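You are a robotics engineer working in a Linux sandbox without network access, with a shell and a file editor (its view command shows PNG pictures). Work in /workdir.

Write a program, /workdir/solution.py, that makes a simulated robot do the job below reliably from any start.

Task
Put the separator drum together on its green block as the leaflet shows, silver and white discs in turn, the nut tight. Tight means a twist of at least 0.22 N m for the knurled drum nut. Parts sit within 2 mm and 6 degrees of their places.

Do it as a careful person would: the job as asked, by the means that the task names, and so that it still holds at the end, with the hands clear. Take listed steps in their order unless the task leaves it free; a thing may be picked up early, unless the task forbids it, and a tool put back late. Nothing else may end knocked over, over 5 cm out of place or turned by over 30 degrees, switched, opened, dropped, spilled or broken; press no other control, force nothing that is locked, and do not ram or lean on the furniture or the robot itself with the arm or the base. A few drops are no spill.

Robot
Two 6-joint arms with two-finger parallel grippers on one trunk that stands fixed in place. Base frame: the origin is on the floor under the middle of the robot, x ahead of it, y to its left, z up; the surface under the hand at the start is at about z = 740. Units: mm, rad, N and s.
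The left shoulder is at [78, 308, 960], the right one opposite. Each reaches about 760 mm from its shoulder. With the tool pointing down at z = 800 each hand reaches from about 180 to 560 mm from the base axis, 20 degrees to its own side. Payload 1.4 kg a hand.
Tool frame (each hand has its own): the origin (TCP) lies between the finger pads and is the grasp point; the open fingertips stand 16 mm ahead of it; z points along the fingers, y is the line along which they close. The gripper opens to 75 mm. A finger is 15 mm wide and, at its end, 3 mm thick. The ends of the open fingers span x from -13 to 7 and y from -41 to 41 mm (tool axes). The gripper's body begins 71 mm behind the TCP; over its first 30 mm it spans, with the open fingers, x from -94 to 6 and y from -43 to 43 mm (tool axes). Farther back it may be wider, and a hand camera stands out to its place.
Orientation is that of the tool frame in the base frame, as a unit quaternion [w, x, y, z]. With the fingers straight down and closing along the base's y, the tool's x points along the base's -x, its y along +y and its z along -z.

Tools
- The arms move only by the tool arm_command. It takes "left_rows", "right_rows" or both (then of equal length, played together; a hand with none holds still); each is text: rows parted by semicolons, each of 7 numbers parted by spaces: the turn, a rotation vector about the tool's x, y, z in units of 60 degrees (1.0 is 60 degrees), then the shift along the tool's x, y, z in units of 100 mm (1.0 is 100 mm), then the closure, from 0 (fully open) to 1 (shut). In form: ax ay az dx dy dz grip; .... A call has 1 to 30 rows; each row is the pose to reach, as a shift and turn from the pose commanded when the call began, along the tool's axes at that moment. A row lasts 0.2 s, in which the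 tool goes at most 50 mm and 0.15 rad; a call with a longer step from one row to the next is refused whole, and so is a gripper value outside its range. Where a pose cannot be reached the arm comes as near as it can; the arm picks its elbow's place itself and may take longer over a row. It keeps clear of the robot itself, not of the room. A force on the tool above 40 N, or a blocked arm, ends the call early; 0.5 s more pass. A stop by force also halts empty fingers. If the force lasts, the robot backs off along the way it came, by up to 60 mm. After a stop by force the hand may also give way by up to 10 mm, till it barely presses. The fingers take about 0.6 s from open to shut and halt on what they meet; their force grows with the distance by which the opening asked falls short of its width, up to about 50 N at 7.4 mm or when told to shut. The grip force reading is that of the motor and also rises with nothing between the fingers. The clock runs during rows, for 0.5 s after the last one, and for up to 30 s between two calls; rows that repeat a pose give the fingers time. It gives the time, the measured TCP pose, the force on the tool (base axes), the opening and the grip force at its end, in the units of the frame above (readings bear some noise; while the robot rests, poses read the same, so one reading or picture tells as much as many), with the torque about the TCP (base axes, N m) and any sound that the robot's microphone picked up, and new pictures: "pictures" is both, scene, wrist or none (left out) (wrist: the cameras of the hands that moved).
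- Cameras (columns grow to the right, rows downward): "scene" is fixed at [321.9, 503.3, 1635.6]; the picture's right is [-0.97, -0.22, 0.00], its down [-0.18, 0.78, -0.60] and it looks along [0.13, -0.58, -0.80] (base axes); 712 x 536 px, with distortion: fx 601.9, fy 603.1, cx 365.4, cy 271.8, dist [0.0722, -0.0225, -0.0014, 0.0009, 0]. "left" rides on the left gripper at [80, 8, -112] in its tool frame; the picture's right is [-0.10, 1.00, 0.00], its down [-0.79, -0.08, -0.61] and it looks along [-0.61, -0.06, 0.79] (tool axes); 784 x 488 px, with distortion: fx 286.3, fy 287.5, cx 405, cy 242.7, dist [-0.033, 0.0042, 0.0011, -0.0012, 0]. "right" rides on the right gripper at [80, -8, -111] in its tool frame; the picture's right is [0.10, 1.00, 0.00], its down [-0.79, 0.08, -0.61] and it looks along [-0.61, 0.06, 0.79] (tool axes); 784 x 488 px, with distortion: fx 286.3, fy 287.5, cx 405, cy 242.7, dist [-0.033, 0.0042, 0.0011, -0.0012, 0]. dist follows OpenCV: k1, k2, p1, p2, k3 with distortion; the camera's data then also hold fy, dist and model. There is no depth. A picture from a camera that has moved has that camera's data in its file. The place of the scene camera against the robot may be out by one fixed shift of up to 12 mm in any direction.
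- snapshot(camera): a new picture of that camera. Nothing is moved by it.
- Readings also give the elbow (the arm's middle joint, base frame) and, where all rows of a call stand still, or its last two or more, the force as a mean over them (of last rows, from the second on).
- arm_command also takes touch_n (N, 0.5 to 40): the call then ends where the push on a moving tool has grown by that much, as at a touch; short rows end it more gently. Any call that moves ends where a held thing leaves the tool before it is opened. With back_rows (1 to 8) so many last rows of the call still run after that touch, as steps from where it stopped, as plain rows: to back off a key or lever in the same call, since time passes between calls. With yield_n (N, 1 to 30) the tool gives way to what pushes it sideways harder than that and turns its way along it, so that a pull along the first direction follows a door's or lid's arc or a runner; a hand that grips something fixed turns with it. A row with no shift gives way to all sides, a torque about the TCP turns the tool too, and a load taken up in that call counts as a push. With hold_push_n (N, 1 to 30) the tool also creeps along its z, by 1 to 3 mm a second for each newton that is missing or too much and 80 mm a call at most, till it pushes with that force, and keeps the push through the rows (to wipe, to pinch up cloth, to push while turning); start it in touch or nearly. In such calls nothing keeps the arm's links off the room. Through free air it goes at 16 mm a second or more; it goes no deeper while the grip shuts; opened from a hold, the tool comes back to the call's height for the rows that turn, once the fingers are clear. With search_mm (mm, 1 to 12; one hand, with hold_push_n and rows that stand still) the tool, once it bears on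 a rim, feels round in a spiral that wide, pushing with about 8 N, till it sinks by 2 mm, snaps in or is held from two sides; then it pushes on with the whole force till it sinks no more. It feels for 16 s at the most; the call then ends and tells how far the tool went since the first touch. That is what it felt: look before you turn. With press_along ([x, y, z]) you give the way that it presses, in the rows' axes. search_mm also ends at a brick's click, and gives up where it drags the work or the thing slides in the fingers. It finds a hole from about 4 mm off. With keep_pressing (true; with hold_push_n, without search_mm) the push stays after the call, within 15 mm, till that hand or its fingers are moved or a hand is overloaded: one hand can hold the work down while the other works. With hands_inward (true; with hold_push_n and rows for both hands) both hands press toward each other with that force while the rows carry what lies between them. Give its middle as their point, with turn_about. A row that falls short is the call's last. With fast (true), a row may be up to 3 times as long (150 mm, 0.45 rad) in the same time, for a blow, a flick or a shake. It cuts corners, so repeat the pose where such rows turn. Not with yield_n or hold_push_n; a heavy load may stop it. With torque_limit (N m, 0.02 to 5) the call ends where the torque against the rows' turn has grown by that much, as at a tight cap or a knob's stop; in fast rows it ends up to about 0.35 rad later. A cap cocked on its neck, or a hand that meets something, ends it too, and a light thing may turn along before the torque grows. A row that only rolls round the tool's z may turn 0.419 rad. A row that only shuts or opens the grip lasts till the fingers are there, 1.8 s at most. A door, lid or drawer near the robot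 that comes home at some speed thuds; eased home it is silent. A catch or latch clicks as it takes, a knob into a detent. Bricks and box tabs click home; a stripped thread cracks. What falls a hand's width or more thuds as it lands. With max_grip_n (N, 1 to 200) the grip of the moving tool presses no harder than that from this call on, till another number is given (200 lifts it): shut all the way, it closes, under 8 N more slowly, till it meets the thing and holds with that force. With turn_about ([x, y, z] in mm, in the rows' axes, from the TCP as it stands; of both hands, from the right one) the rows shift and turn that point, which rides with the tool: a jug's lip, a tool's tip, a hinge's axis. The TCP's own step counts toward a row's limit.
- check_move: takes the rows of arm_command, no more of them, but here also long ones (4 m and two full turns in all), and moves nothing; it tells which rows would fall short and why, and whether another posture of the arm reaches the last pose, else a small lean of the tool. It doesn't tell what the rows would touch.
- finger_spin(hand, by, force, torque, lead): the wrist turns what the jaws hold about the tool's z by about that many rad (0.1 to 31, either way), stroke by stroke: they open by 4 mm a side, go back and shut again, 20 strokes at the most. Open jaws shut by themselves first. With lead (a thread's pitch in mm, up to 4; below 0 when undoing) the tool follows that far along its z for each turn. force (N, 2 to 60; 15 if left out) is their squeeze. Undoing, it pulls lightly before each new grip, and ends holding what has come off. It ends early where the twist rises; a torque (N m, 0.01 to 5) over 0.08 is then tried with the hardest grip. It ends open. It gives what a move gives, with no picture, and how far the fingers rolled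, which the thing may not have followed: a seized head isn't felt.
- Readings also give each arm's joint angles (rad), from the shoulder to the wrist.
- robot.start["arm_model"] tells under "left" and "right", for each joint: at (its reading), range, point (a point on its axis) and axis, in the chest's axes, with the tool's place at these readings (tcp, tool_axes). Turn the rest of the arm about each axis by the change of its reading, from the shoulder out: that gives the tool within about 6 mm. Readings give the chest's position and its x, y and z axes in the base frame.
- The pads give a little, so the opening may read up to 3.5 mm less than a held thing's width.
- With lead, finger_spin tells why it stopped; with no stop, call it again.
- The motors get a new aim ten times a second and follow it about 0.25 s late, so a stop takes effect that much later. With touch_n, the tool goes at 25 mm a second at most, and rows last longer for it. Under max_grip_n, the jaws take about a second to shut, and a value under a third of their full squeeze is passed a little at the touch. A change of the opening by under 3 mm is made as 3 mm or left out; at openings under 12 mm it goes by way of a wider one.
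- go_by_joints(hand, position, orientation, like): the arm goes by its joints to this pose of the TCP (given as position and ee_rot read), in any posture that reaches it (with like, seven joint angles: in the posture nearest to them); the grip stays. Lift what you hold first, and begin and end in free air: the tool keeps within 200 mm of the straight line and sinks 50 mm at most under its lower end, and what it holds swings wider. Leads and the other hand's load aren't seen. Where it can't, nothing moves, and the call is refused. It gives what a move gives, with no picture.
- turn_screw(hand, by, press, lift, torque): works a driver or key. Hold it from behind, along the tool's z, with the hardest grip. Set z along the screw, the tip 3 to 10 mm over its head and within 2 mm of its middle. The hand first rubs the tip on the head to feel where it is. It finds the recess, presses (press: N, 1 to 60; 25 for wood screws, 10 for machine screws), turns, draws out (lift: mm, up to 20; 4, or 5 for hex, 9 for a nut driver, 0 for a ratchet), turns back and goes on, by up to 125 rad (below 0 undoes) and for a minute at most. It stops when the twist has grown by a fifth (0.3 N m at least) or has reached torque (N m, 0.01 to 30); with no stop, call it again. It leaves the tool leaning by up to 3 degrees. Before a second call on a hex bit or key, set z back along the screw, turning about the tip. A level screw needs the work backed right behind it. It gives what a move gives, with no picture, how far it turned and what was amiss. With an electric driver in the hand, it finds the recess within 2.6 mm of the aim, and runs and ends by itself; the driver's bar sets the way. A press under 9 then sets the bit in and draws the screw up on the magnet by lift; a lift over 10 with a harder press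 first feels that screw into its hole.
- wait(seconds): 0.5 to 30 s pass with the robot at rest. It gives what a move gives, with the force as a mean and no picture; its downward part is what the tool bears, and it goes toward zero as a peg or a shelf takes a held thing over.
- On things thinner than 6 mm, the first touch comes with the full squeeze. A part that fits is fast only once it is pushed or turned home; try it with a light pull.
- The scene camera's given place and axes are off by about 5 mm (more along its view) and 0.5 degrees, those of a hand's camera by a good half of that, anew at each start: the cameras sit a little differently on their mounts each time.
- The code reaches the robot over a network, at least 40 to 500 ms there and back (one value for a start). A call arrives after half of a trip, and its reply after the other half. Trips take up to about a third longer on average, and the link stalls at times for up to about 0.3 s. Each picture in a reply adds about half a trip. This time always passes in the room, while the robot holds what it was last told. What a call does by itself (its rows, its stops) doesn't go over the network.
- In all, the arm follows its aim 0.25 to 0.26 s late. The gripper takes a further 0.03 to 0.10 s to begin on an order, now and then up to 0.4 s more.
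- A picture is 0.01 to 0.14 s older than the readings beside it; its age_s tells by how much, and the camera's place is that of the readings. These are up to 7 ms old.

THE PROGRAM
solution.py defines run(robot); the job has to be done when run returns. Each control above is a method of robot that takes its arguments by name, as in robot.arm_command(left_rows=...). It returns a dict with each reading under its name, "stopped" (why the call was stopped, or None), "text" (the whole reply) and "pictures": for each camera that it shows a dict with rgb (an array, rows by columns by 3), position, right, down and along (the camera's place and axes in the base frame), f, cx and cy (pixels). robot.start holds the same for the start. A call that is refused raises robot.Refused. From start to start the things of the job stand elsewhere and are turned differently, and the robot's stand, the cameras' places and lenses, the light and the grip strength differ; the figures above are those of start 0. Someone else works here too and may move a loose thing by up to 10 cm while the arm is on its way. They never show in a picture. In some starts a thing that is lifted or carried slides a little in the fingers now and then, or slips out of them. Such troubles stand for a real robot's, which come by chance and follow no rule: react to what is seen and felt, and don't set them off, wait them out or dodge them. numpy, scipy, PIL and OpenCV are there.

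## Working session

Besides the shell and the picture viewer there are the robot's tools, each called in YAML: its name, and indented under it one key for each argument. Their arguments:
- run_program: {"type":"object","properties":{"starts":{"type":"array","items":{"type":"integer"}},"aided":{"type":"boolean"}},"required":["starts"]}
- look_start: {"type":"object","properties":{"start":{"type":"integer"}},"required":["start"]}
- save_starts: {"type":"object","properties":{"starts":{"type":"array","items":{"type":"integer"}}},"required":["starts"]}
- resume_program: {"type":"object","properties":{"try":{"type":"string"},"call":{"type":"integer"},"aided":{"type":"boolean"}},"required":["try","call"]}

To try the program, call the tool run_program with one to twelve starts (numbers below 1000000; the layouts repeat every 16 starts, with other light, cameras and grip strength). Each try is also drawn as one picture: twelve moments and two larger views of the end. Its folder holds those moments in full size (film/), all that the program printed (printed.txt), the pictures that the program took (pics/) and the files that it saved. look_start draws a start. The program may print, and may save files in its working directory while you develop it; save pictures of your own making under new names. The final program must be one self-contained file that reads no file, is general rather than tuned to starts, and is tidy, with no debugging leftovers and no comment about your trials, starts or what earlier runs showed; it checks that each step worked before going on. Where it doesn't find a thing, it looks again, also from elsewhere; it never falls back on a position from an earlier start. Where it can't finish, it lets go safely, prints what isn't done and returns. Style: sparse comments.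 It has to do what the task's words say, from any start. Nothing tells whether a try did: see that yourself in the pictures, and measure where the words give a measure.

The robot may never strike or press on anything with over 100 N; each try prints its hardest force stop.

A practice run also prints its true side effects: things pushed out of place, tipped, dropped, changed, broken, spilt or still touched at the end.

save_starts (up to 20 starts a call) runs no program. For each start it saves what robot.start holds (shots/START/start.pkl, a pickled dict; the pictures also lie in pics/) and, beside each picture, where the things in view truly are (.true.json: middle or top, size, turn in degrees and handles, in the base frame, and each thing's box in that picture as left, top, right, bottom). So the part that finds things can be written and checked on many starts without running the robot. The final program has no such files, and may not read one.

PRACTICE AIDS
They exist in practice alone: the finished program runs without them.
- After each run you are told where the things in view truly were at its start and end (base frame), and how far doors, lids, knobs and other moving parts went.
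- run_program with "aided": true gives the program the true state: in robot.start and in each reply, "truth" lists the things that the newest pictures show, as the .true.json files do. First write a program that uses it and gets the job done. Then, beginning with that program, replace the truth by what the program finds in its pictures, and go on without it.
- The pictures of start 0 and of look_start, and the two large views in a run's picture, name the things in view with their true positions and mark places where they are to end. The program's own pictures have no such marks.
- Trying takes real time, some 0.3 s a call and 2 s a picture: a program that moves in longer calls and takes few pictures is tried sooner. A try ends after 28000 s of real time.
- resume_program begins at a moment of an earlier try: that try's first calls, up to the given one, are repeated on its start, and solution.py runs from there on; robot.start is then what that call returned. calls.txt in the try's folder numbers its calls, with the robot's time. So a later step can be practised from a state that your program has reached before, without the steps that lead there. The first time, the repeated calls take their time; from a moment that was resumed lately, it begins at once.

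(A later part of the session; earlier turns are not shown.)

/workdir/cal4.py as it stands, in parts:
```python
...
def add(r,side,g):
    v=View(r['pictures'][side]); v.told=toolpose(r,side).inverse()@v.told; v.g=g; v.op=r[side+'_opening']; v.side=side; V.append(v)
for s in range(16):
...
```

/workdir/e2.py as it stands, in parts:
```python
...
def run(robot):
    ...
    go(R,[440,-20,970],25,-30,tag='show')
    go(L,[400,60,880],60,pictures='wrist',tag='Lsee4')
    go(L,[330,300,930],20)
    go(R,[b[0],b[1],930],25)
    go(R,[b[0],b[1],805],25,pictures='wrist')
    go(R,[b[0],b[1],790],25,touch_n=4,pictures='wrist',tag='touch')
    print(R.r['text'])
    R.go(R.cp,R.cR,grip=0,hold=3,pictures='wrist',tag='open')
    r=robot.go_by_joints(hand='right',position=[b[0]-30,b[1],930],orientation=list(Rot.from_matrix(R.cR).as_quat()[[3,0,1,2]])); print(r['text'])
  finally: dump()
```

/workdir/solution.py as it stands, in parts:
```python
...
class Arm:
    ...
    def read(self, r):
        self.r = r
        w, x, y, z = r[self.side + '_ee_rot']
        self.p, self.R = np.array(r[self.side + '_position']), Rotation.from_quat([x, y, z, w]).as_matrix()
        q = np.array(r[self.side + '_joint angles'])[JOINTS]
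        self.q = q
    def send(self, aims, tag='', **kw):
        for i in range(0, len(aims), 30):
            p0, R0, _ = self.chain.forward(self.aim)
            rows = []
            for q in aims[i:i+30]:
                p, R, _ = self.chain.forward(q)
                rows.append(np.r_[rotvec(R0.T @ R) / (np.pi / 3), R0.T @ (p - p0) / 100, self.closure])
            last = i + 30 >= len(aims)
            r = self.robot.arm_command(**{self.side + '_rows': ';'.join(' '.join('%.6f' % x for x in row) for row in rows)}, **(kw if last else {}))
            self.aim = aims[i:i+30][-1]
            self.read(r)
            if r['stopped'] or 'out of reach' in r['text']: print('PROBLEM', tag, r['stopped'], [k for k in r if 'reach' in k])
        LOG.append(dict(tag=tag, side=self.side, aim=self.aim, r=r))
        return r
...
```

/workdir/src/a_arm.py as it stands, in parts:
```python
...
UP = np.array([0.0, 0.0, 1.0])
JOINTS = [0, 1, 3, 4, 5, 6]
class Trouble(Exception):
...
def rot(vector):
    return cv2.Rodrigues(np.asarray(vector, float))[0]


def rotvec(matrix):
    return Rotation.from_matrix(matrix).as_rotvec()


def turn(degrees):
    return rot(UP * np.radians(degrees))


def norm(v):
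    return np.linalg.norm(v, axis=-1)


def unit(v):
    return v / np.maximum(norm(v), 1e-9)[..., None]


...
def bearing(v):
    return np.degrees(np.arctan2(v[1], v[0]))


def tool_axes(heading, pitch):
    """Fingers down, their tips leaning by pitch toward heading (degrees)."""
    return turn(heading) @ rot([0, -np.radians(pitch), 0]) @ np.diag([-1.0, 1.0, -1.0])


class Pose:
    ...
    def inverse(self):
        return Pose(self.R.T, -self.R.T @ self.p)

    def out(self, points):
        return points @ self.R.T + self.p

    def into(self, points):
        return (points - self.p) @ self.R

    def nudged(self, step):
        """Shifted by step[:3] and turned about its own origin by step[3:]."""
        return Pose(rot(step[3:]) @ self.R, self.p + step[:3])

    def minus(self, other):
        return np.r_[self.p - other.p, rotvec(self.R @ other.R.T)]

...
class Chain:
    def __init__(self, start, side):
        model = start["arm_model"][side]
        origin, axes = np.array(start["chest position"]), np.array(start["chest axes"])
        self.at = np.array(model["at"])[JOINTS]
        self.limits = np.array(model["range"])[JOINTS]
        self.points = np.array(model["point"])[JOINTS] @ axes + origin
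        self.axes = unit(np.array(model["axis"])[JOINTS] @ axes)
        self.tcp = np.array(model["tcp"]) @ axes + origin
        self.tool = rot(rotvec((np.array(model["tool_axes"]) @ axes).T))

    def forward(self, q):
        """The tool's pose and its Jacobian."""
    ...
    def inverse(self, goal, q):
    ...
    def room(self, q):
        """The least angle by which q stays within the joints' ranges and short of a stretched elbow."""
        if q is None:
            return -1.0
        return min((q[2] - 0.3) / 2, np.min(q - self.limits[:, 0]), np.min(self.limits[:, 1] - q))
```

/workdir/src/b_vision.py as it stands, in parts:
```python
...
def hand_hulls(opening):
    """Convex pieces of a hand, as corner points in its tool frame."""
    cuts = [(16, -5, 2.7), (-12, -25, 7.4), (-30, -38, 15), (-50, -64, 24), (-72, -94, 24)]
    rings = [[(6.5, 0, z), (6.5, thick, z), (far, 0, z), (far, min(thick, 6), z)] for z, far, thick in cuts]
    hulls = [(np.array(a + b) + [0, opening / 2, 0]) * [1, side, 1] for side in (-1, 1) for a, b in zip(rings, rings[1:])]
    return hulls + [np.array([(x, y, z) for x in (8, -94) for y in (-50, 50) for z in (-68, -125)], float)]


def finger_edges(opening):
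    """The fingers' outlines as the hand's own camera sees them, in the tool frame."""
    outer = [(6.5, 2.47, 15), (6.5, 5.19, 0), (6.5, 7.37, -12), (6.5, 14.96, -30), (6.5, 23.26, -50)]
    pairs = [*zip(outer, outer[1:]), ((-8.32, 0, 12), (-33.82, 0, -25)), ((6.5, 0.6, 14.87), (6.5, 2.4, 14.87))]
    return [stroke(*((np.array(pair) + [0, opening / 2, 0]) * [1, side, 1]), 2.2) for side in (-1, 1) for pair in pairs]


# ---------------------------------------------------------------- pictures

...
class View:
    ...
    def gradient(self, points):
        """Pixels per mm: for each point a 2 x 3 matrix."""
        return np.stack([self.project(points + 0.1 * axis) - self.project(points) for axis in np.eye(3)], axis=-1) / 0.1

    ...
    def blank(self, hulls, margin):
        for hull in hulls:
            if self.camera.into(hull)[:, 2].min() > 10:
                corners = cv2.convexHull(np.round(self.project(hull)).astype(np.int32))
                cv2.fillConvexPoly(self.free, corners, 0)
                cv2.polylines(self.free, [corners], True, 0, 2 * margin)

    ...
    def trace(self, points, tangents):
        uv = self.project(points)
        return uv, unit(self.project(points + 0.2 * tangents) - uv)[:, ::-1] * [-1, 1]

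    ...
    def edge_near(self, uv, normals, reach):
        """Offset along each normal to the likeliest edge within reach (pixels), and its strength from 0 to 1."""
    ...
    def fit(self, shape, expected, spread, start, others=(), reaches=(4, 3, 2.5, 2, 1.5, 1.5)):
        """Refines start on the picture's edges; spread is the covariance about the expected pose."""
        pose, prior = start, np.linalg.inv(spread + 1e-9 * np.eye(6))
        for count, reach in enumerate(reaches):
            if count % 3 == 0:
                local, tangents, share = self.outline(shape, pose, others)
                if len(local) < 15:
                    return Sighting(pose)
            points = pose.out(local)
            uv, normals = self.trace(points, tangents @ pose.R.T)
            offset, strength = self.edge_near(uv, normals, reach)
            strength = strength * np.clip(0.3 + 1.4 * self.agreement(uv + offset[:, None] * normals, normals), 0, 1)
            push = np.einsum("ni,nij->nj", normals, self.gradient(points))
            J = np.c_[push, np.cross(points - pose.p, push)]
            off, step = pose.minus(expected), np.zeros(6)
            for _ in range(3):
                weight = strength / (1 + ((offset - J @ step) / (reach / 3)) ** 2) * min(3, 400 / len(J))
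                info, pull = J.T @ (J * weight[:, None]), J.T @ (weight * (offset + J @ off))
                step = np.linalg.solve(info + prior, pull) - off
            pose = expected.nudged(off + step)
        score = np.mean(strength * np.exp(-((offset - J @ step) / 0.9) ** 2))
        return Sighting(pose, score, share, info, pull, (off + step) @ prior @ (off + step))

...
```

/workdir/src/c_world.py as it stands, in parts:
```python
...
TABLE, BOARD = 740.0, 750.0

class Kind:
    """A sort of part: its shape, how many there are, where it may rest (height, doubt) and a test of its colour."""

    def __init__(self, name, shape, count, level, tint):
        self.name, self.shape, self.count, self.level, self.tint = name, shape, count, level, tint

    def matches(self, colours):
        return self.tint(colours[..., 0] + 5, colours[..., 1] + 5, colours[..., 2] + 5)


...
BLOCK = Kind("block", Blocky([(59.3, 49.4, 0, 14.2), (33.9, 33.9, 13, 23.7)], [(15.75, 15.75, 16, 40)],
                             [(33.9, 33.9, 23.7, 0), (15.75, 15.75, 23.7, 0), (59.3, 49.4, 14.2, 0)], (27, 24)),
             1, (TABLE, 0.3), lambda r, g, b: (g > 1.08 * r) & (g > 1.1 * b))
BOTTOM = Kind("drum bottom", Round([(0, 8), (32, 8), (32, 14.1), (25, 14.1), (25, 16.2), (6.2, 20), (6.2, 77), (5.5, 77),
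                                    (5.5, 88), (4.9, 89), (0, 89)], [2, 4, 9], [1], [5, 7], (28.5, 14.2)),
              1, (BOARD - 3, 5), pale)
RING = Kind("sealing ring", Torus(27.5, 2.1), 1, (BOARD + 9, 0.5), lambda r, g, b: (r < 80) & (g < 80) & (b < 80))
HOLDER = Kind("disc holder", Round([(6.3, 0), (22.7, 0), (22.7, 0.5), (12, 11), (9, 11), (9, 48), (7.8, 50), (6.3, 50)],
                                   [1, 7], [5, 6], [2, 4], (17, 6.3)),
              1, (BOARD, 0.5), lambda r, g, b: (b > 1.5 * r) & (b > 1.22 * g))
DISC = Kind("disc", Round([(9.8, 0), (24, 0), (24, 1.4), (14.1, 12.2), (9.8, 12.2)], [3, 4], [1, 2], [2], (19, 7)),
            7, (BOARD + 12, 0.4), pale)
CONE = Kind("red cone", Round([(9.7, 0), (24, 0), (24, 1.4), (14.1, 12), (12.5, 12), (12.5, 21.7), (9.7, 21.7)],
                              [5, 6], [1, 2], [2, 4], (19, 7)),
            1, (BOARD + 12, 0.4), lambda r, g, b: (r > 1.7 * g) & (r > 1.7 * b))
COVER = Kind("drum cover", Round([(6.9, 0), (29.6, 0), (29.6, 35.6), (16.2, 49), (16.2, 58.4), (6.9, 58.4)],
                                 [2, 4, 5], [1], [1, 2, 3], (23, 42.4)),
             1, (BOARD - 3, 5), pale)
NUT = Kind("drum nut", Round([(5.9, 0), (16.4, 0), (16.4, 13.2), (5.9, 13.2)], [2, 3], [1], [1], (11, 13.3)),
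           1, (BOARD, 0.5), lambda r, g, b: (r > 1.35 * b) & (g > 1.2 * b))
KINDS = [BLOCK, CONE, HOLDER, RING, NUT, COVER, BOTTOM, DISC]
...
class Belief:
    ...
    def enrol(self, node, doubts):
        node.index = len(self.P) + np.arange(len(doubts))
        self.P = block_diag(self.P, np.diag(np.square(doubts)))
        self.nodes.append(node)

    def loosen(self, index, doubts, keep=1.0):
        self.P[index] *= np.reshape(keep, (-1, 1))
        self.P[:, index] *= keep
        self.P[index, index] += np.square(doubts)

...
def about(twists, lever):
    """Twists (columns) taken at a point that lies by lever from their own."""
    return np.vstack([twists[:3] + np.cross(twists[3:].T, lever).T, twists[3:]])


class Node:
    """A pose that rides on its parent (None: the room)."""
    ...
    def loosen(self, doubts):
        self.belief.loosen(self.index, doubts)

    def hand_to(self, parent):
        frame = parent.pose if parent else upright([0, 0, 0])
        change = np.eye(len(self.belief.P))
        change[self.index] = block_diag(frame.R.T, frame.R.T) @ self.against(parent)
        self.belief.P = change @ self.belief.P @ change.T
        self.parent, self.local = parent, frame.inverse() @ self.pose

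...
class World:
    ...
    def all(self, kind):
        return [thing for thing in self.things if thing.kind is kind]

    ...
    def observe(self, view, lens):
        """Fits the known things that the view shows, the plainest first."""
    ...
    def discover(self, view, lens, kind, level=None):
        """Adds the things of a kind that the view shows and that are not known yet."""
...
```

```bash
cd /workdir; cat > src/d_hand.py <<'EOF'

# ---------------------------------------------------------------- the arms

STIFFNESS = np.array([80.0, 80.0, 80.0, 5.0, 5.0, 5.0]) * 1000
FRICTION = np.array([[-8, -31, -19, -15, -13, -13], [8, 21, 13, 13, 13, 13]]) / 1000
BACKLASH = np.array([3, 2, 0.5, 0.7, 2, 1]) / 1000
DRIFT = np.array([2.5, 2.5, 2.5, 4, 4, 4]) / 1000
MID_POSTURE = np.array([0, 0.7, 1.2, 0.9, 1.57, 0])
FULLY_OPEN = 75.0


class Interrupted(Trouble):
    pass


class Arm:
    """Knows where the tool truly is and drives it there against friction and backlash.

    The belief holds its joints' offsets, their slopes, their slow drift and the shift of its base.
    """

    def __init__(self, robot, side, belief):
        self.robot, self.side, self.belief = robot, side, belief
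        self.chain = Chain(robot.start, side)
        self.errors, self.shift, self.play = np.zeros((3, 6)), np.zeros(3), np.zeros(6)
        belief.enrol(self, np.r_[0.008, 0.015, 0.015, 0.045, 0.025, 0.035, np.full(6, 0.006), DRIFT, 12, 4, 4])
        self.q = self.chain.at.copy()
        self.aim, self.friction, self.way = self.q.copy(), FRICTION.copy(), np.zeros(6)
        self.closure, self.held = 0.0, None
        self.read(robot.start)
        self.lens = self.mount(robot.start)

    def offsets(self, q):
        return self.errors[0] + self.errors[1] * (q - MID_POSTURE) + self.errors[2]

    def correct(self, change):
        self.errors += change[:18].reshape(3, 6)
        self.shift += change[18:]
        self.joints = self.q + self.offsets(self.q) + self.play
        pose, self.J = self.chain.forward(self.joints)
        self.pose = pose + self.shift

    def jacobian(self, point):
        J, twists = np.zeros((6, len(self.belief.P))), about(self.J, point - self.pose.p)
        J[:, self.index] = np.hstack([twists, twists * (self.q - MID_POSTURE), twists, np.eye(6, 3)])
        return J

    def told_pose(self, reply):
        w, x, y, z = reply[self.side + "_ee_rot"]
        return Pose(Rotation.from_quat([x, y, z, w]).as_matrix(), reply[self.side + "_position"])

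    def read(self, reply):
        q = self.chain.inverse(self.told_pose(reply), np.array(reply[self.side + "_joint angles"])[JOINTS])
        play = np.clip(self.play - (q - self.q), -BACKLASH, BACKLASH)
        keep = np.exp(-np.abs(q - self.q).max() / 0.4)
        self.belief.loosen(self.index[12:18], np.hypot(DRIFT * np.sqrt(1 - keep ** 2), 0.3 * (play - self.play)), keep)
        self.errors[2] *= keep
        self.q, self.play, self.reply = q, play, reply
        self.opening = reply[self.side + "_opening"]
        self.correct(np.zeros(21))

    def mount(self, reply):
        """Finds how the camera sits on the hand from the outlines of the fingers."""
        view = View(reply["pictures"][self.side])
        told = self.told_pose(reply).inverse() @ view.camera
        points, tangents = (np.vstack(column) for column in zip(*finger_edges(self.opening)))
        prior, off = np.diag([1 / 2.5 ** 2] * 3 + [1 / 0.004 ** 2] * 3), np.zeros(6)
        for reach in (14, 12, 10, 8, 6, 5, 4, 3, 3, 2, 2, 1.5, 1.5):
            view.camera = told.nudged(off)
            uv, normals = view.trace(points, tangents)
            offset, strength = view.edge_near(uv, normals, reach)
            push = -np.einsum("ni,nij->nj", normals, view.gradient(points))
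            J = np.c_[push, np.cross(points - view.camera.p, push)]
            weight = strength / (1 + (offset / (reach / 3)) ** 2)
            off = np.linalg.solve(J.T @ (J * weight[:, None]) + prior, J.T @ (weight * (offset + J @ off)))
        if np.mean((np.abs(offset) < 1) & (strength > 0.2)) < 0.55:
            return Node(self.belief, self, told, [3, 3, 3, 0.005, 0.005, 0.005])
        return Node(self.belief, self, told.nudged(off), [0.6, 0.4, 0.6, 0.003, 0.003, 0.003])

    def hulls(self):
        return [self.pose.out(hull) for hull in hand_hulls(self.opening)]

    def view(self, picture):
        view = View(picture)
        view.camera = self.lens.pose
        view.blank(self.hulls(), 3)
        return view

    def heading(self, point):
        return bearing(point - self.chain.points[0])

    def solve(self, goal, margin=0.05, seed=None):
        """The true joint angles for a pose, or None where it is out of reach."""
        if seed is None:
            seed = MID_POSTURE + [np.radians(self.heading(goal.p)) * self.chain.axes[0, 2], 0, 0, 0, 0, 0]
        joints = self.chain.inverse(goal + -self.shift, seed)
        return joints if joints is not None and self.chain.room(joints - self.offsets(joints)) > margin else None

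    def solve_leaning(self, goal, seed):
        """Leans the fingers outward as far as it takes to reach the goal's place."""
        across = turn(self.heading(goal.p)) @ [0, -1, 0]
        for lean in np.radians(np.arange(0, 45, 1.5)):
            joints = self.solve(Pose(rot(across * lean) @ goal.R, goal.p), 0.04, seed)
            if joints is not None:
                return joints
        raise Trouble(f"the {self.side} hand cannot reach {np.round(goal.p)}")

    def strain(self, joints, wrench):
        """How far the aim must lead the joints for the tool to exert the wrench and to bear its load."""
        pose, J = self.chain.forward(joints)
        torque = J.T @ wrench
        if self.held:
            lever = pose.R @ self.held.local.out(UP * self.held.shape.height / 3)
            torque = torque + about(J, lever)[2] * self.held.kind.weight
        return torque / STIFFNESS

    def aim_for(self, joints, way, wrench):
        rest = joints - self.offsets(joints - self.errors[0]) + way * BACKLASH + self.strain(joints, wrench)
        return rest + np.where(way > 0, self.friction[1], np.where(way < 0, self.friction[0], 0))

    def send(self, aims, **options):
        poses = [self.chain.forward(self.aim)[0]]
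        steps = []
        for last, aim in zip([self.aim, *aims], aims):
            gap = np.abs(self.chain.forward(aim)[0].minus(poses[-1]))
            count = int(max(norm(gap[:3]) / 44, norm(gap[3:]) / 0.13)) + 1
            steps += [last + (aim - last) * (i + 1) / count for i in range(count)]
            poses += [self.chain.forward(step)[0] for step in steps[-count:]]
        for first in range(0, len(steps), 30):
            rows = [poses[first].inverse() @ pose for pose in poses[first + 1:first + 31]]
            text = ";".join(" ".join(f"{x:.6f}" for x in (*rotvec(row.R) * 3 / np.pi, *row.p / 100, self.closure)) for row in rows)
            reply = self.robot.arm_command(**{self.side + "_rows": text}, **options)
            self.aim = steps[first + len(rows) - 1]
            self.read(reply)
            if reply["stopped"] or "out of reach" in reply["text"]:
                self.regain()
                raise Interrupted(reply["stopped"] or f"the {self.side} hand fell short")

    def regain(self):
        """A call that ends early leaves the aim unknown, so it is set anew where the arm stands."""
        place = {"position": self.reply[self.side + "_position"], "orientation": self.reply[self.side + "_ee_rot"]}
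        self.aim, self.way = self.q.copy(), np.zeros(6)
        self.read(self.robot.go_by_joints(hand=self.side, like=self.reply[self.side + "_joint angles"], **place))

    def move(self, *goals, speed=30.0, wrench=np.zeros(6), free=True):
        """Goes through the goals in straight lines at up to speed mm a row, exerting the wrench at the end."""
        path, lengths, start = [self.joints], [0.0], self.pose
        for goal in goals:
            gap = goal.minus(start)
            length = max(norm(gap[:3]), 280 * norm(gap[3:]), 0.01)
            count = int(length / 18) + 1
            for i in range(count):
                path.append(self.solve_leaning(start.nudged(gap * (i + 1) / count), path[-1]))
                lengths.append(lengths[-1] + length / count)
            start = goal
        count = int(1.5 * lengths[-1] / speed) + 2
        shares = (1 - np.cos(np.pi * np.arange(1, count + 1) / count)) / 2
        route = np.array([np.interp(shares * lengths[-1], lengths, column) for column in np.array(path).T]).T
        aims, turning, run = [], self.joints.copy(), np.zeros(6)
        for joints, share in zip(route, shares):
            moved = np.where(np.abs(joints - turning) > 0.0004, joints - turning, 0)
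            run = np.where(moved * self.way < 0, 0, run) + np.abs(moved)
            self.way, turning = np.where(moved != 0, np.sign(moved), self.way), turning + moved
            aims.append(self.aim_for(joints, self.way, share * wrench))
        self.send(aims + aims[-1:] * 2)
        if free:
            lag = np.clip(self.aim - self.q - self.strain(self.joints, wrench), 1.8 * FRICTION[0], 1.8 * FRICTION[1])
            for joint in np.flatnonzero(run > 0.012):
                side = int(self.way[joint] > 0)
                self.friction[side, joint] += 0.4 * (lag[joint] - self.friction[side, joint])

    def trim(self, local, target, within):
        """Brings a point of the hand over the target, level, by small turns of the wrist's two bends."""
        for _ in range(5):
            point = self.pose.out(local)
            miss = (target - point)[:2]
            if norm(miss) < within:
                break
            turns, aim = np.linalg.solve(about(self.J, point - self.pose.p)[:2, 3:5], miss), self.aim.copy()
            for joint, step in zip((3, 4), turns):
                if abs(step) * 200 > 0.5 * within:
                    if step * self.way[joint] <= 0:
                        self.way[joint] = np.sign(step)
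                        aim[joint] = self.aim_for(self.joints, self.way, np.zeros(6))[joint] - 0.001 * self.way[joint]
                    aim[joint] += step
            self.send([aim] * 3)

    def set_opening(self, width, force=200):
        self.closure = 1 - min(width, FULLY_OPEN) / FULLY_OPEN
        self.send([self.aim] * 3, max_grip_n=force)

EOF
python3 - <<'EOF'
s=open('/workdir/src/c_world.py').read()
s=s.replace('''class Kind:
    """A sort of part: its shape, how many there are, where it may rest (height, doubt) and a test of its colour."""

    def __init__(self, name, shape, count, level, tint):
        self.name, self.shape, self.count, self.level, self.tint = name, shape, count, level, tint
''','''class Kind:
    """A sort of part: how many there are, where they rest (height, doubt), a test of their colour,
    and how they are taken: the fingertips' height on the part, its width there and the squeeze."""

    def __init__(self, name, shape, count, level, tint, grip=(0, 0, 0), weight=0.0):
        self.name, self.shape, self.count, self.level, self.tint = name, shape, count, level, tint
        (self.low, self.width, self.squeeze), self.weight = grip, weight
''')
s=s.replace("1, (BOARD - 3, 5), pale)\nRING","1, (BOARD - 3, 5), pale, (38, 12.4, 200), 1.0)\nRING")
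s=s.replace("(r < 80) & (g < 80) & (b < 80))","(r < 80) & (g < 80) & (b < 80),\n            (-1.5, 59, 3))")
s=s.replace("(b > 1.22 * g))","(b > 1.22 * g), (24, 18, 25), 0.1)")
s=s.replace("7, (BOARD + 12, 0.4), pale)","7, (BOARD + 12, 0.4), pale, (-6, 48, 25), 0.1)")
s=s.replace("(r > 1.7 * g) & (r > 1.7 * b))","(r > 1.7 * g) & (r > 1.7 * b), (-6, 48, 25), 0.1)")
s=s.replace("1, (BOARD - 3, 5), pale)\nNUT","1, (BOARD - 3, 5), pale, (14, 59, 40), 0.7)\nNUT")
s=s.replace("(g > 1.2 * b))","(g > 1.2 * b), (3.5, 34, 30), 0.4)")
open('/workdir/src/c_world.py','w').write(s)
EOF
cat > src/e_job.py <<'EOF'

# ---------------------------------------------------------------- the job

TIP = np.array([0.0, 0.0, 15.5])
CLEAR = 868.0
STATIONS = [("right", 400, -270, 20), ("left", 400, 230, 20), ("right", 420, -80, 20), ("left", 420, 60, 20),
            ("right", 480, -170, 25), ("right", 340, -400, 15), ("left", 340, 380, 15), ("right", 480, -370, 25),
            ("left", 480, 330, 25), ("right", 300, -170, 5), ("left", 300, 130, 5)]


class Lost(Trouble):
    pass


def hand_at(point, heading, pitch):
    """The hand's pose with the middle between its fingertips at the point."""
    R = tool_axes(heading, pitch)
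    return Pose(R, point - R @ TIP)


def hand_points(opening):
    camera = np.array([(x, y, z) for x in (64, 96) for y in (-24, 0, 24) for z in (-96, -128)], float)
    body = np.array([(x, y, -71) for x in (6, -44, -94) for y in (-46, -15, 15, 46)], float)
    return np.vstack([*hand_hulls(opening)[:-1], camera, body])


class Job:
    def __init__(self, robot):
        self.robot, self.world = robot, World()
        self.arms = {side: Arm(robot, side, self.world.belief) for side in ("right", "left")}

    def other(self, arm):
        return self.arms["left" if arm.side == "right" else "right"]

    # -- looking

    def look(self, arm):
        reply = self.robot.snapshot(camera=arm.side)
        for each in self.arms.values():
            each.read(reply)
        for thing in self.world.things:
            if thing.parent is None:
                thing.loosen([0.1, 0.1, 0, 0, 0, 0.001])
            elif thing.parent in self.arms.values():
                thing.loosen([0.15, 0.05, 0.15, 0.003, 0.008, 0.003])
        view = arm.view(reply["pictures"][arm.side])
        view.blank(self.other(arm).hulls(), 5)
        self.world.observe(view, arm.lens)
        return view

    def missing(self, kinds):
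        return [kind for kind in kinds if len(self.world.all(kind)) < kind.count]

    def survey(self, kinds):
        for side, x, y, pitch in STATIONS:
            if not self.missing(kinds):
                break
            arm = self.arms[side]
            self.travel(arm, hand_at(np.array([x, y, 905.0]), 0.5 * arm.heading(np.array([x, y, 0])), pitch))
            view = self.look(arm)
            for kind in self.missing(KINDS):
                self.world.discover(view, arm.lens, kind)

    # -- moving

    def raised(self, arm, pose):
        lowest = pose.out(TIP)[2] - 3
        if arm.held:
            lowest = min(lowest, (pose @ arm.held.local).p[2] + (30 if arm.held.kind is BOTTOM else 0))
        return pose + UP * max(0, CLEAR - lowest)

    def park(self, arm):
        place = np.array([310, 390 if arm.side == "left" else -390, 930.0])
        if norm(arm.pose.out(TIP) - place) > 30:
            arm.move(self.raised(arm, arm.pose), hand_at(place, arm.heading(place), 10), speed=40)

    def travel(self, arm, goal, beside=False):
        other = self.other(arm)
        if not beside and norm(other.pose.p - goal.p) < 300:
            self.park(other)
        arm.move(self.raised(arm, arm.pose), self.raised(arm, goal), goal, speed=25 if arm.held else 40)

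    def clearance(self, pose, opening, but=()):
        """The least gap between the hand at a pose and the things."""
        points, least = pose.out(hand_points(opening)), 30.0
        for thing in self.world.things:
            if thing not in but:
                local = thing.pose.into(points)
                radius = np.where((thing.kind is BOTTOM) & (local[:, 2] > 30), 7, thing.shape.radius)
                least = min(least, np.maximum(norm(local[:, :2]) - radius, local[:, 2] - thing.shape.height).min())
        return least

    def grasp_pose(self, thing, heading, pitch):
        return hand_at(thing.pose.out(UP * thing.kind.low), heading, pitch)

    def plan(self, thing, seats, pitches=(20, 15, 25, 30, 35, 40, 45)):
        """Arm, heading and pitch with which the thing can be taken and brought to the seats."""
        kind, options = thing.kind, []
        for arm in self.arms.values():
            for rank, pitch in enumerate(pitches):
                places = [hand_at(seat + UP * kind.low, arm.heading(seat), pitch) for seat in seats]
                if any(arm.solve(pose, 0.1) is None for pose in places):
                    continue
                for swing in (0, 15, -15, 30, -30, 50, -50, 70, -70):
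                    heading = arm.heading(thing.pose.p) + swing
                    pose = self.grasp_pose(thing, heading, pitch)
                    if all(arm.solve(pose + UP * rise, 0.08) is not None for rise in (0, 70)):
                        gap = self.clearance(pose, min(kind.width + 22, FULLY_OPEN), [thing])
                        cost = 3 * rank + abs(swing) / 6 + 4 * max(0, 10 - gap) + norm(pose.p - arm.chain.points[0]) / 20
                        options.append((cost, arm, heading, pitch))
        if not options:
            raise Trouble(f"the {kind.name} is out of reach")
        return min(options, key=lambda option: option[0])[1:]

    # -- taking and carrying

    def pick(self, arm, thing, heading, pitch):
        kind = thing.kind
        rise = max(kind.shape.height - kind.low + 14, 38)
        self.travel(arm, self.grasp_pose(thing, heading, pitch) + UP * rise)
        arm.set_opening(max(kind.width + 22, 55))
        thing.loosen([1.5, 1.5, 0, 0, 0, 0])
        self.look(arm)
        if not thing.seen:
            raise Lost(f"the {kind.name} is not where it was")
        arm.move(self.grasp_pose(thing, heading, pitch) + UP * 12, speed=12)
        self.look(arm)
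        if not thing.seen:
            raise Lost(f"the {kind.name} is not where it was")
        arm.move(self.grasp_pose(thing, heading, pitch), speed=6)
        arm.set_opening(0, kind.squeeze)
        thing.hand_to(arm)
        thing.local.p[1] = 0
        thing.loosen([1, 1, 1, 0.03, 0.05, 0.03])
        arm.held = thing
        arm.move(arm.pose + UP * 30, speed=8, free=False)
        self.look(arm)

    def carrying(self, arm, point, heading):
        """The hand's pose that holds its part upright with its base at the point."""
        axis = arm.held.local.R[:, 2]
        side = unit(np.array([0, 1, 0]) - axis * axis[1])
        R = turn(heading) @ np.array([np.cross(side, axis), side, axis])
        return Pose(R, point - R @ arm.held.local.p)

EOF
cat > src/x_dev.py <<'EOF'

import pickle, time, traceback
np.set_printoptions(precision=1, suppress=True, linewidth=200)
LOG, EVENTS = [], []
NAMES = {'green drum block': BLOCK, 'drum bottom': BOTTOM, 'rubber sealing ring': RING, 'disc holder': HOLDER, 'silver disc': DISC, 'white disc': DISC, 'red dividing cone': CONE, 'drum cover': COVER, 'knurled drum nut': NUT}
_print = print
def say(*a): EVENTS.append('%3d ' % len(LOG) + ' '.join(str(x) for x in a))
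def print(*a): say('PRINT', *a); _print(*a)
class Spy:
    def __init__(s, robot): s.robot, s.start, s.Refused = robot, robot.start, robot.Refused; s.keep('start', {}, robot.start)
    def keep(s, name, kw, r):
        c = dict(r); c['pictures'] = {k: dict(p, rgb=cv2.imencode('.png', p['rgb'])[1]) for k, p in (r.get('pictures') or {}).items()}
        LOG.append((name, kw, c)); s.last = r
    def __getattr__(s, name):
        def call(**kw):
            r = getattr(s.robot, name)(**kw); s.keep(name, kw, r)
            extra = [l for l in r['text'].split('\n') if not l.startswith(('t:', 'left_', 'right_', 'chest', 'picture', 'Picture'))]
            if r['stopped'] or extra: say('!!', name, r['stopped'], extra)
            return r
        return call
def truth_of(thing, truth):
    c = thing.pose.out(UP * thing.shape.height / 2); ts = [t for t in truth or [] if NAMES.get(t['name']) is thing.kind]
    return min(ts, key=lambda t: norm(c - t['centre'])) if ts else None
def _wrap(cls, name, after):
    f = getattr(cls, name)
    def g(self, *a, **k):
        ctx = dict(pose=self.pose) if cls is Arm else {}
        r = f(self, *a, **k); after(self, r, ctx, *a, **k); return r
    setattr(cls, name, g)
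def _moved(arm, r, ctx, *goals, **k):
    say('move', arm.side[0], 't%.0f' % arm.reply['t'], goals[-1].p, 'd', goals[-1].p - ctx['pose'].p, 'err', arm.pose.minus(goals[-1]) * [1, 1, 1, 57, 57, 57], 'lag', ((arm.aim - arm.q) * 1000).round().astype(int), k or '')
_wrap(Arm, 'move', _moved)
_wrap(Arm, 'trim', lambda arm, r, ctx, local, target, within: say('trim', arm.side[0], (target - ctx['pose'].out(local))[:2], '->', (target - arm.pose.out(local))[:2]))
_wrap(Arm, 'set_opening', lambda arm, r, ctx, *a: say('grip', arm.side[0], a, arm.opening, arm.reply[arm.side + '_grasp_force'], 'shift', arm.pose.p - ctx['pose'].p))
SHOTS = []
_look = Job.look
def look(self, arm, *a, **k):
    before = arm.pose; v = _look(self, arm, *a, **k); truth = self.robot.last.get('truth'); W = self.world
    say('look', arm.side[0], 'jump', arm.pose.p - before.p, ' '.join('%s%d/%d' % (t.kind.name.split()[-1][:3], 100 * t.seen.score, t.seen.strain) for t in W.things if t.seen))
    b = W.all(BLOCK); tb = b and truth_of(b[0], truth)
    for a in self.arms.values():
        if a.held:
            h = a.held; t = truth_of(h, truth)
            say('  held', h.kind.name, 'seen' if h.seen else 'UNSEEN', 'local', h.local.p, 'at', h.pose.p, 'tilt %.1f' % h.pose.tilt, 'open', a.opening, *(('true tilt', t['tilt'], 'err', h.pose.out(UP * h.shape.height / 2) - t['centre'] - (b[0].pose.p + 12 * UP - tb['centre'] if tb else 0)) if t else ()))
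    SHOTS.append((len(LOG) - 1, arm.side, (v.camera.R, v.camera.p), cv2.imencode('.png', v.free)[1], [(t.kind.name, t.pose.R, t.pose.p, bool(t.seen)) for t in W.things]))
    return v
Job.look = look
def dump():
    pickle.dump((LOG, SHOTS), open('log.pkl', 'wb')); open('events.txt', 'w').write('\n'.join(EVENTS) + '\n')
def guarded(f):
    def run(robot):
        try: f(Spy(robot))
        except Exception: say(traceback.format_exc()); _print(traceback.format_exc()[-600:])
        finally: dump()
    return run
EOF
cat > x1.py <<'EOF'
@guarded
def run(robot):
    J=Job(robot); W=J.world; J.survey(KINDS)
    b=W.all(BOTTOM)[0]; k=W.all(BLOCK)[0]
    arm,h,p=J.plan(b,[k.pose.p+UP*16,k.pose.p+UP*110],(30,35,40)); say(arm.side,h,p)
    J.pick(arm,b,h,p); o=J.other(arm)
    hd=arm.heading(k.pose.p)
    J.travel(arm,J.carrying(arm,k.pose.p+UP*60,hd)); J.look(arm)
    ho=o.heading(k.pose.p)
    def watch(z,pitch): return hand_at(np.r_[(k.pose.p-turn(ho)@[105,0,0])[:2],z],ho,pitch)
    J.travel(o,watch(805,48),beside=True); J.look(o)
    arm.move(J.carrying(arm,k.pose.p+UP*60,hd+20)); J.look(o)
    arm.move(J.carrying(arm,k.pose.p+UP*110,hd+20)); o.move(watch(812,56)); J.look(o)
    arm.move(J.carrying(arm,k.pose.p+UP*110,hd)); J.look(o)
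    arm.move(J.carrying(arm,k.pose.p+UP*30,hd),speed=12); J.look(arm); J.look(o)
    rng=np.random.default_rng(0)
    for i in range(8):
        arm.trim(b.local.p,k.pose.p+np.r_[rng.normal(size=2)*1.2,0],0.25)
    J.look(arm); J.look(o)
EOF
cat > mk.sh <<'EOF'
cd /workdir; cat src/a_arm.py src/b_vision.py src/c_world.py src/d_hand.py src/e_job.py src/x_dev.py $1 > solution.py; python3 -m py_compile solution.py
EOF
sh mk.sh x1.py
```

```text
(no output)
```

run_program:
  starts: [0]
  aided: true

```text
start 0: the program ran to its end; ended at 2 s after 2 calls; force stops 0; side effects: none; picture: runs/006_start0/film.png
truly, at the start (base frame, mm): green drum block middle [454.0, -79.0, 752.0], turned -158.0 degrees; drum bottom middle [556.0, -270.0, 794.0], turned -19.0 degrees; rubber sealing ring middle [431.0, -356.0, 761.0], turned 1.0 degrees; disc holder middle [525.0, -354.0, 775.0], turned 1.0 degrees; silver disc middle [377.0, 134.0, 768.0], turned 2.0 degrees; white disc middle [380.0, 54.0, 768.0], turned 2.0 degrees; silver disc middle [449.0, 216.0, 768.0], turned 2.0 degrees; white disc middle [525.0, 139.0, 768.0], turned 2.0 degrees; silver disc middle [528.0, 59.0, 768.0], turned 2.0 degrees; white disc middle [454.0, 57.0, 768.0], turned 2.0 degrees; silver disc middle [375.0, 214.0, 768.0], turned 2.0 degrees; red dividing cone middle [451.0, 136.0, 773.0], turned 2.0 degrees; drum cover middle [391.0, -261.0, 779.0], turned -64.0 degrees; knurled drum nut middle [484.0, -293.0, 756.0], turned 1.0 degrees; white drying board middle [472.0, -295.0, 749.0], turned 1.0 degrees; noodle machine crank middle [574.0, 644.0, 927.0], turned to 0.0 degrees (shut 0.0, open 360.0)
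truly, at the end (base frame, mm): green drum block middle [454.0, -79.0, 752.0], turned -158.0 degrees; drum bottom middle [556.0, -270.0, 794.0], turned -19.0 degrees; rubber sealing ring middle [431.0, -356.0, 761.0], turned 1.0 degrees; disc holder middle [525.0, -354.0, 775.0], turned 1.0 degrees; silver disc middle [377.0, 134.0, 768.0], turned 2.0 degrees; white disc middle [380.0, 54.0, 768.0], turned 2.0 degrees; silver disc middle [449.0, 216.0, 768.0], turned 2.0 degrees; white disc middle [525.0, 139.0, 768.0], turned 2.0 degrees; silver disc middle [528.0, 59.0, 768.0], turned 2.0 degrees; white disc middle [454.0, 57.0, 768.0], turned 2.0 degrees; silver disc middle [375.0, 214.0, 768.0], turned 2.0 degrees; red dividing cone middle [451.0, 136.0, 773.0], turned 2.0 degrees; drum cover middle [391.0, -261.0, 779.0], turned -64.0 degrees; knurled drum nut middle [484.0, -293.0, 756.0], turned 1.0 degrees; white drying board middle [472.0, -295.0, 749.0], turned 1.0 degrees; noodle machine crank middle [574.0, 644.0, 927.0], turned to 0.0 degrees (shut 0.0, open 360.0)
truly, parts that move: noodle machine crank turns from 0 (shut) to 360 (open) degrees: 0 at the start, 0 to 0 on the way, 0 at the end
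ok
    before = arm.pose; v = _look(self, arm, *a, **k); truth = self.robot.last.get('truth'); W = self.world
                           ~~~~~^^^^^^^^^^^^^^^^^^^^
  File "solution.py", line 865, in look
    each.read(reply)
    ~~~~~~~~~^^^^^^^
  File "solution.py", line 687, in read
    q = self.chain.inverse(self.told_pose(reply), np.array(reply[self.side + "_joint angles"])[JOINTS])
                           ~~~~~~~~~~~~~~^^^^^^^
  File "solution.py", line 683, in told_pose
    w, x, y, z = reply[self.side + "_ee_rot"]
                 ~~~~~^^^^^^^^^^^^^^^^^^^^^^^
KeyError: 'right_ee_rot'
```

```bash
cd /workdir; python3 - <<'EOF'
import pickle
L,S=pickle.load(open('runs/006_start0/log.pkl','rb'))
print(L[-1][2].keys(), L[-1][2]['text'][:300], {k:v for k,v in L[-1][2]['pictures']['right'].items() if k!='rgb'})
print(L[-2][2]['text'])
s=open('src/e_job.py').read()
s=s.replace('''        reply = self.robot.snapshot(camera=arm.side)
        for each in self.arms.values():
            each.read(reply)
''','''        arm.send([arm.aim], pictures="wrist")
        self.other(arm).read(arm.reply)
''').replace('arm.view(reply["pictures"][arm.side])','arm.view(arm.reply["pictures"][arm.side])')
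open('src/e_job.py','w').write(s)
EOF
cat runs/006_start0/events.txt | head -5; sh mk.sh x1.py
```

```text
dict_keys(['stopped', 'text', 'taken', 'truth', 'pictures']) taken {'position': array([ 281.8, -282.8,  992.1]), 'right': array([-0.1327,  0.9908, -0.0282]), 'down': array([0.5336, 0.0955, 0.8403]), 'along': array([ 0.8352,  0.0964, -0.5414]), 'f': 286.3, 'cx': 405.0, 'cy': 242.7, 'fy': 287.5, 'dist': array([-0.033 ,  0.0042,  0.0011, -0.0012,  0.    ]), 'model': 'radial', 'age_s': 0.052}
t: 2.1
left_position: [286.7, 422.5, 958.0]
left_ee_rot: [-0.009, -0.008, 1.0, 0.0]
left_force: [0.1, 0.5, 0.8]
left_mean force: [-0.29, 0.01, -0.08]
left_moment: [0.02, 0.01, 0.04]
left_opening: 75.0
left_grasp_force: 0.0
left_joint angles: [-0.422, 0.115, 0.0, 1.794, 1.248, 1.578, -0.407]
left_elbow: [106.1, 321.0, 1222.0]
right_position: [394.1, -270.3, 915.2]
right_ee_rot: [0.169, -0.019, 0.985, 0.006]
right_force: [0.3, 2.2, 2.9]
right_mean force: [-0.06, 1.76, 2.79]
right_moment: [-0.04, 0.1, -0.12]
right_opening: 75.0
right_grasp_force: 0.1
right_joint angles: [0.089, 0.126, 0.0, 1.948, 0.728, 1.583, 0.047]
right_elbow: [113.0, -294.9, 1221.9]
right joints allow a turn about the tool's z of: [2.094, -2.094]
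chest position: [-0.1, 0.0, 960.2]
chest axes: [[1.0, 0.0, 0.0], [0.0, 1.0, 0.0], [0.0, 0.0, 1.0]]
  2 !! arm_command None ["right joints allow a turn about the tool's z of: [2.094, -2.094]"]
  2 move r t2 [ 394.7 -270.2  919.6] d [ 82.2 -30.1 -41. ] err [-0.7  1.3 -3.6  0.4  0.4 -0.1] lag [ -8  13   8  -9 -10 -17] {'speed': 40}
  3 !! snapshot None ['taken']
  3 Traceback (most recent call last):
  File "solution.py", line 1022, in run
```

run_program:
  starts: [0]
  aided: true

```text
start 0: the program ran to its end; ended at 141 s after 84 calls; force stops 0; side effects: drum bottom is still touched; picture: runs/007_start0/film.png
truly, at the start (base frame, mm): green drum block middle [454.0, -79.0, 752.0], turned -158.0 degrees; drum bottom middle [556.0, -270.0, 794.0], turned -19.0 degrees; rubber sealing ring middle [431.0, -356.0, 761.0], turned 1.0 degrees; disc holder middle [525.0, -354.0, 775.0], turned 1.0 degrees; silver disc middle [377.0, 134.0, 768.0], turned 2.0 degrees; white disc middle [380.0, 54.0, 768.0], turned 2.0 degrees; silver disc middle [449.0, 216.0, 768.0], turned 2.0 degrees; white disc middle [525.0, 139.0, 768.0], turned 2.0 degrees; silver disc middle [528.0, 59.0, 768.0], turned 2.0 degrees; white disc middle [454.0, 57.0, 768.0], turned 2.0 degrees; silver disc middle [375.0, 214.0, 768.0], turned 2.0 degrees; red dividing cone middle [451.0, 136.0, 773.0], turned 2.0 degrees; drum cover middle [391.0, -261.0, 779.0], turned -64.0 degrees; knurled drum nut middle [484.0, -293.0, 756.0], turned 1.0 degrees; white drying board middle [472.0, -295.0, 749.0], turned 1.0 degrees; noodle machine crank middle [574.0, 644.0, 927.0], turned to 0.0 degrees (shut 0.0, open 360.0)
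truly, at the end (base frame, mm): green drum block middle [454.0, -79.0, 752.0], turned -158.0 degrees; drum bottom middle [452.0, -80.0, 809.0], turned 6.0 degrees; disc holder middle [525.0, -354.0, 775.0], turned 1.0 degrees; silver disc middle [377.0, 134.0, 768.0], turned 2.0 degrees; white disc middle [380.0, 54.0, 768.0], turned 2.0 degrees; silver disc middle [449.0, 216.0, 768.0], turned 2.0 degrees; white disc middle [525.0, 139.0, 768.0], turned 2.0 degrees; silver disc middle [528.0, 59.0, 768.0], turned 2.0 degrees; white disc middle [454.0, 57.0, 768.0], turned 2.0 degrees; silver disc middle [375.0, 214.0, 768.0], turned 2.0 degrees; red dividing cone middle [451.0, 136.0, 773.0], turned 2.0 degrees; drum cover middle [391.0, -261.0, 779.0], turned -64.0 degrees; knurled drum nut middle [484.0, -293.0, 756.0], turned 1.0 degrees; peg board middle [451.0, 136.0, 760.0], turned 2.0 degrees; white drying board middle [472.0, -295.0, 749.0], turned 1.0 degrees; drum leaflet middle [755.0, -73.0, 873.0], turned -98.0 degrees
truly, parts that move: noodle machine crank turns from 0 (shut) to 360 (open) degrees: 0 at the start, 0 to 0 on the way, 0 at the end
```

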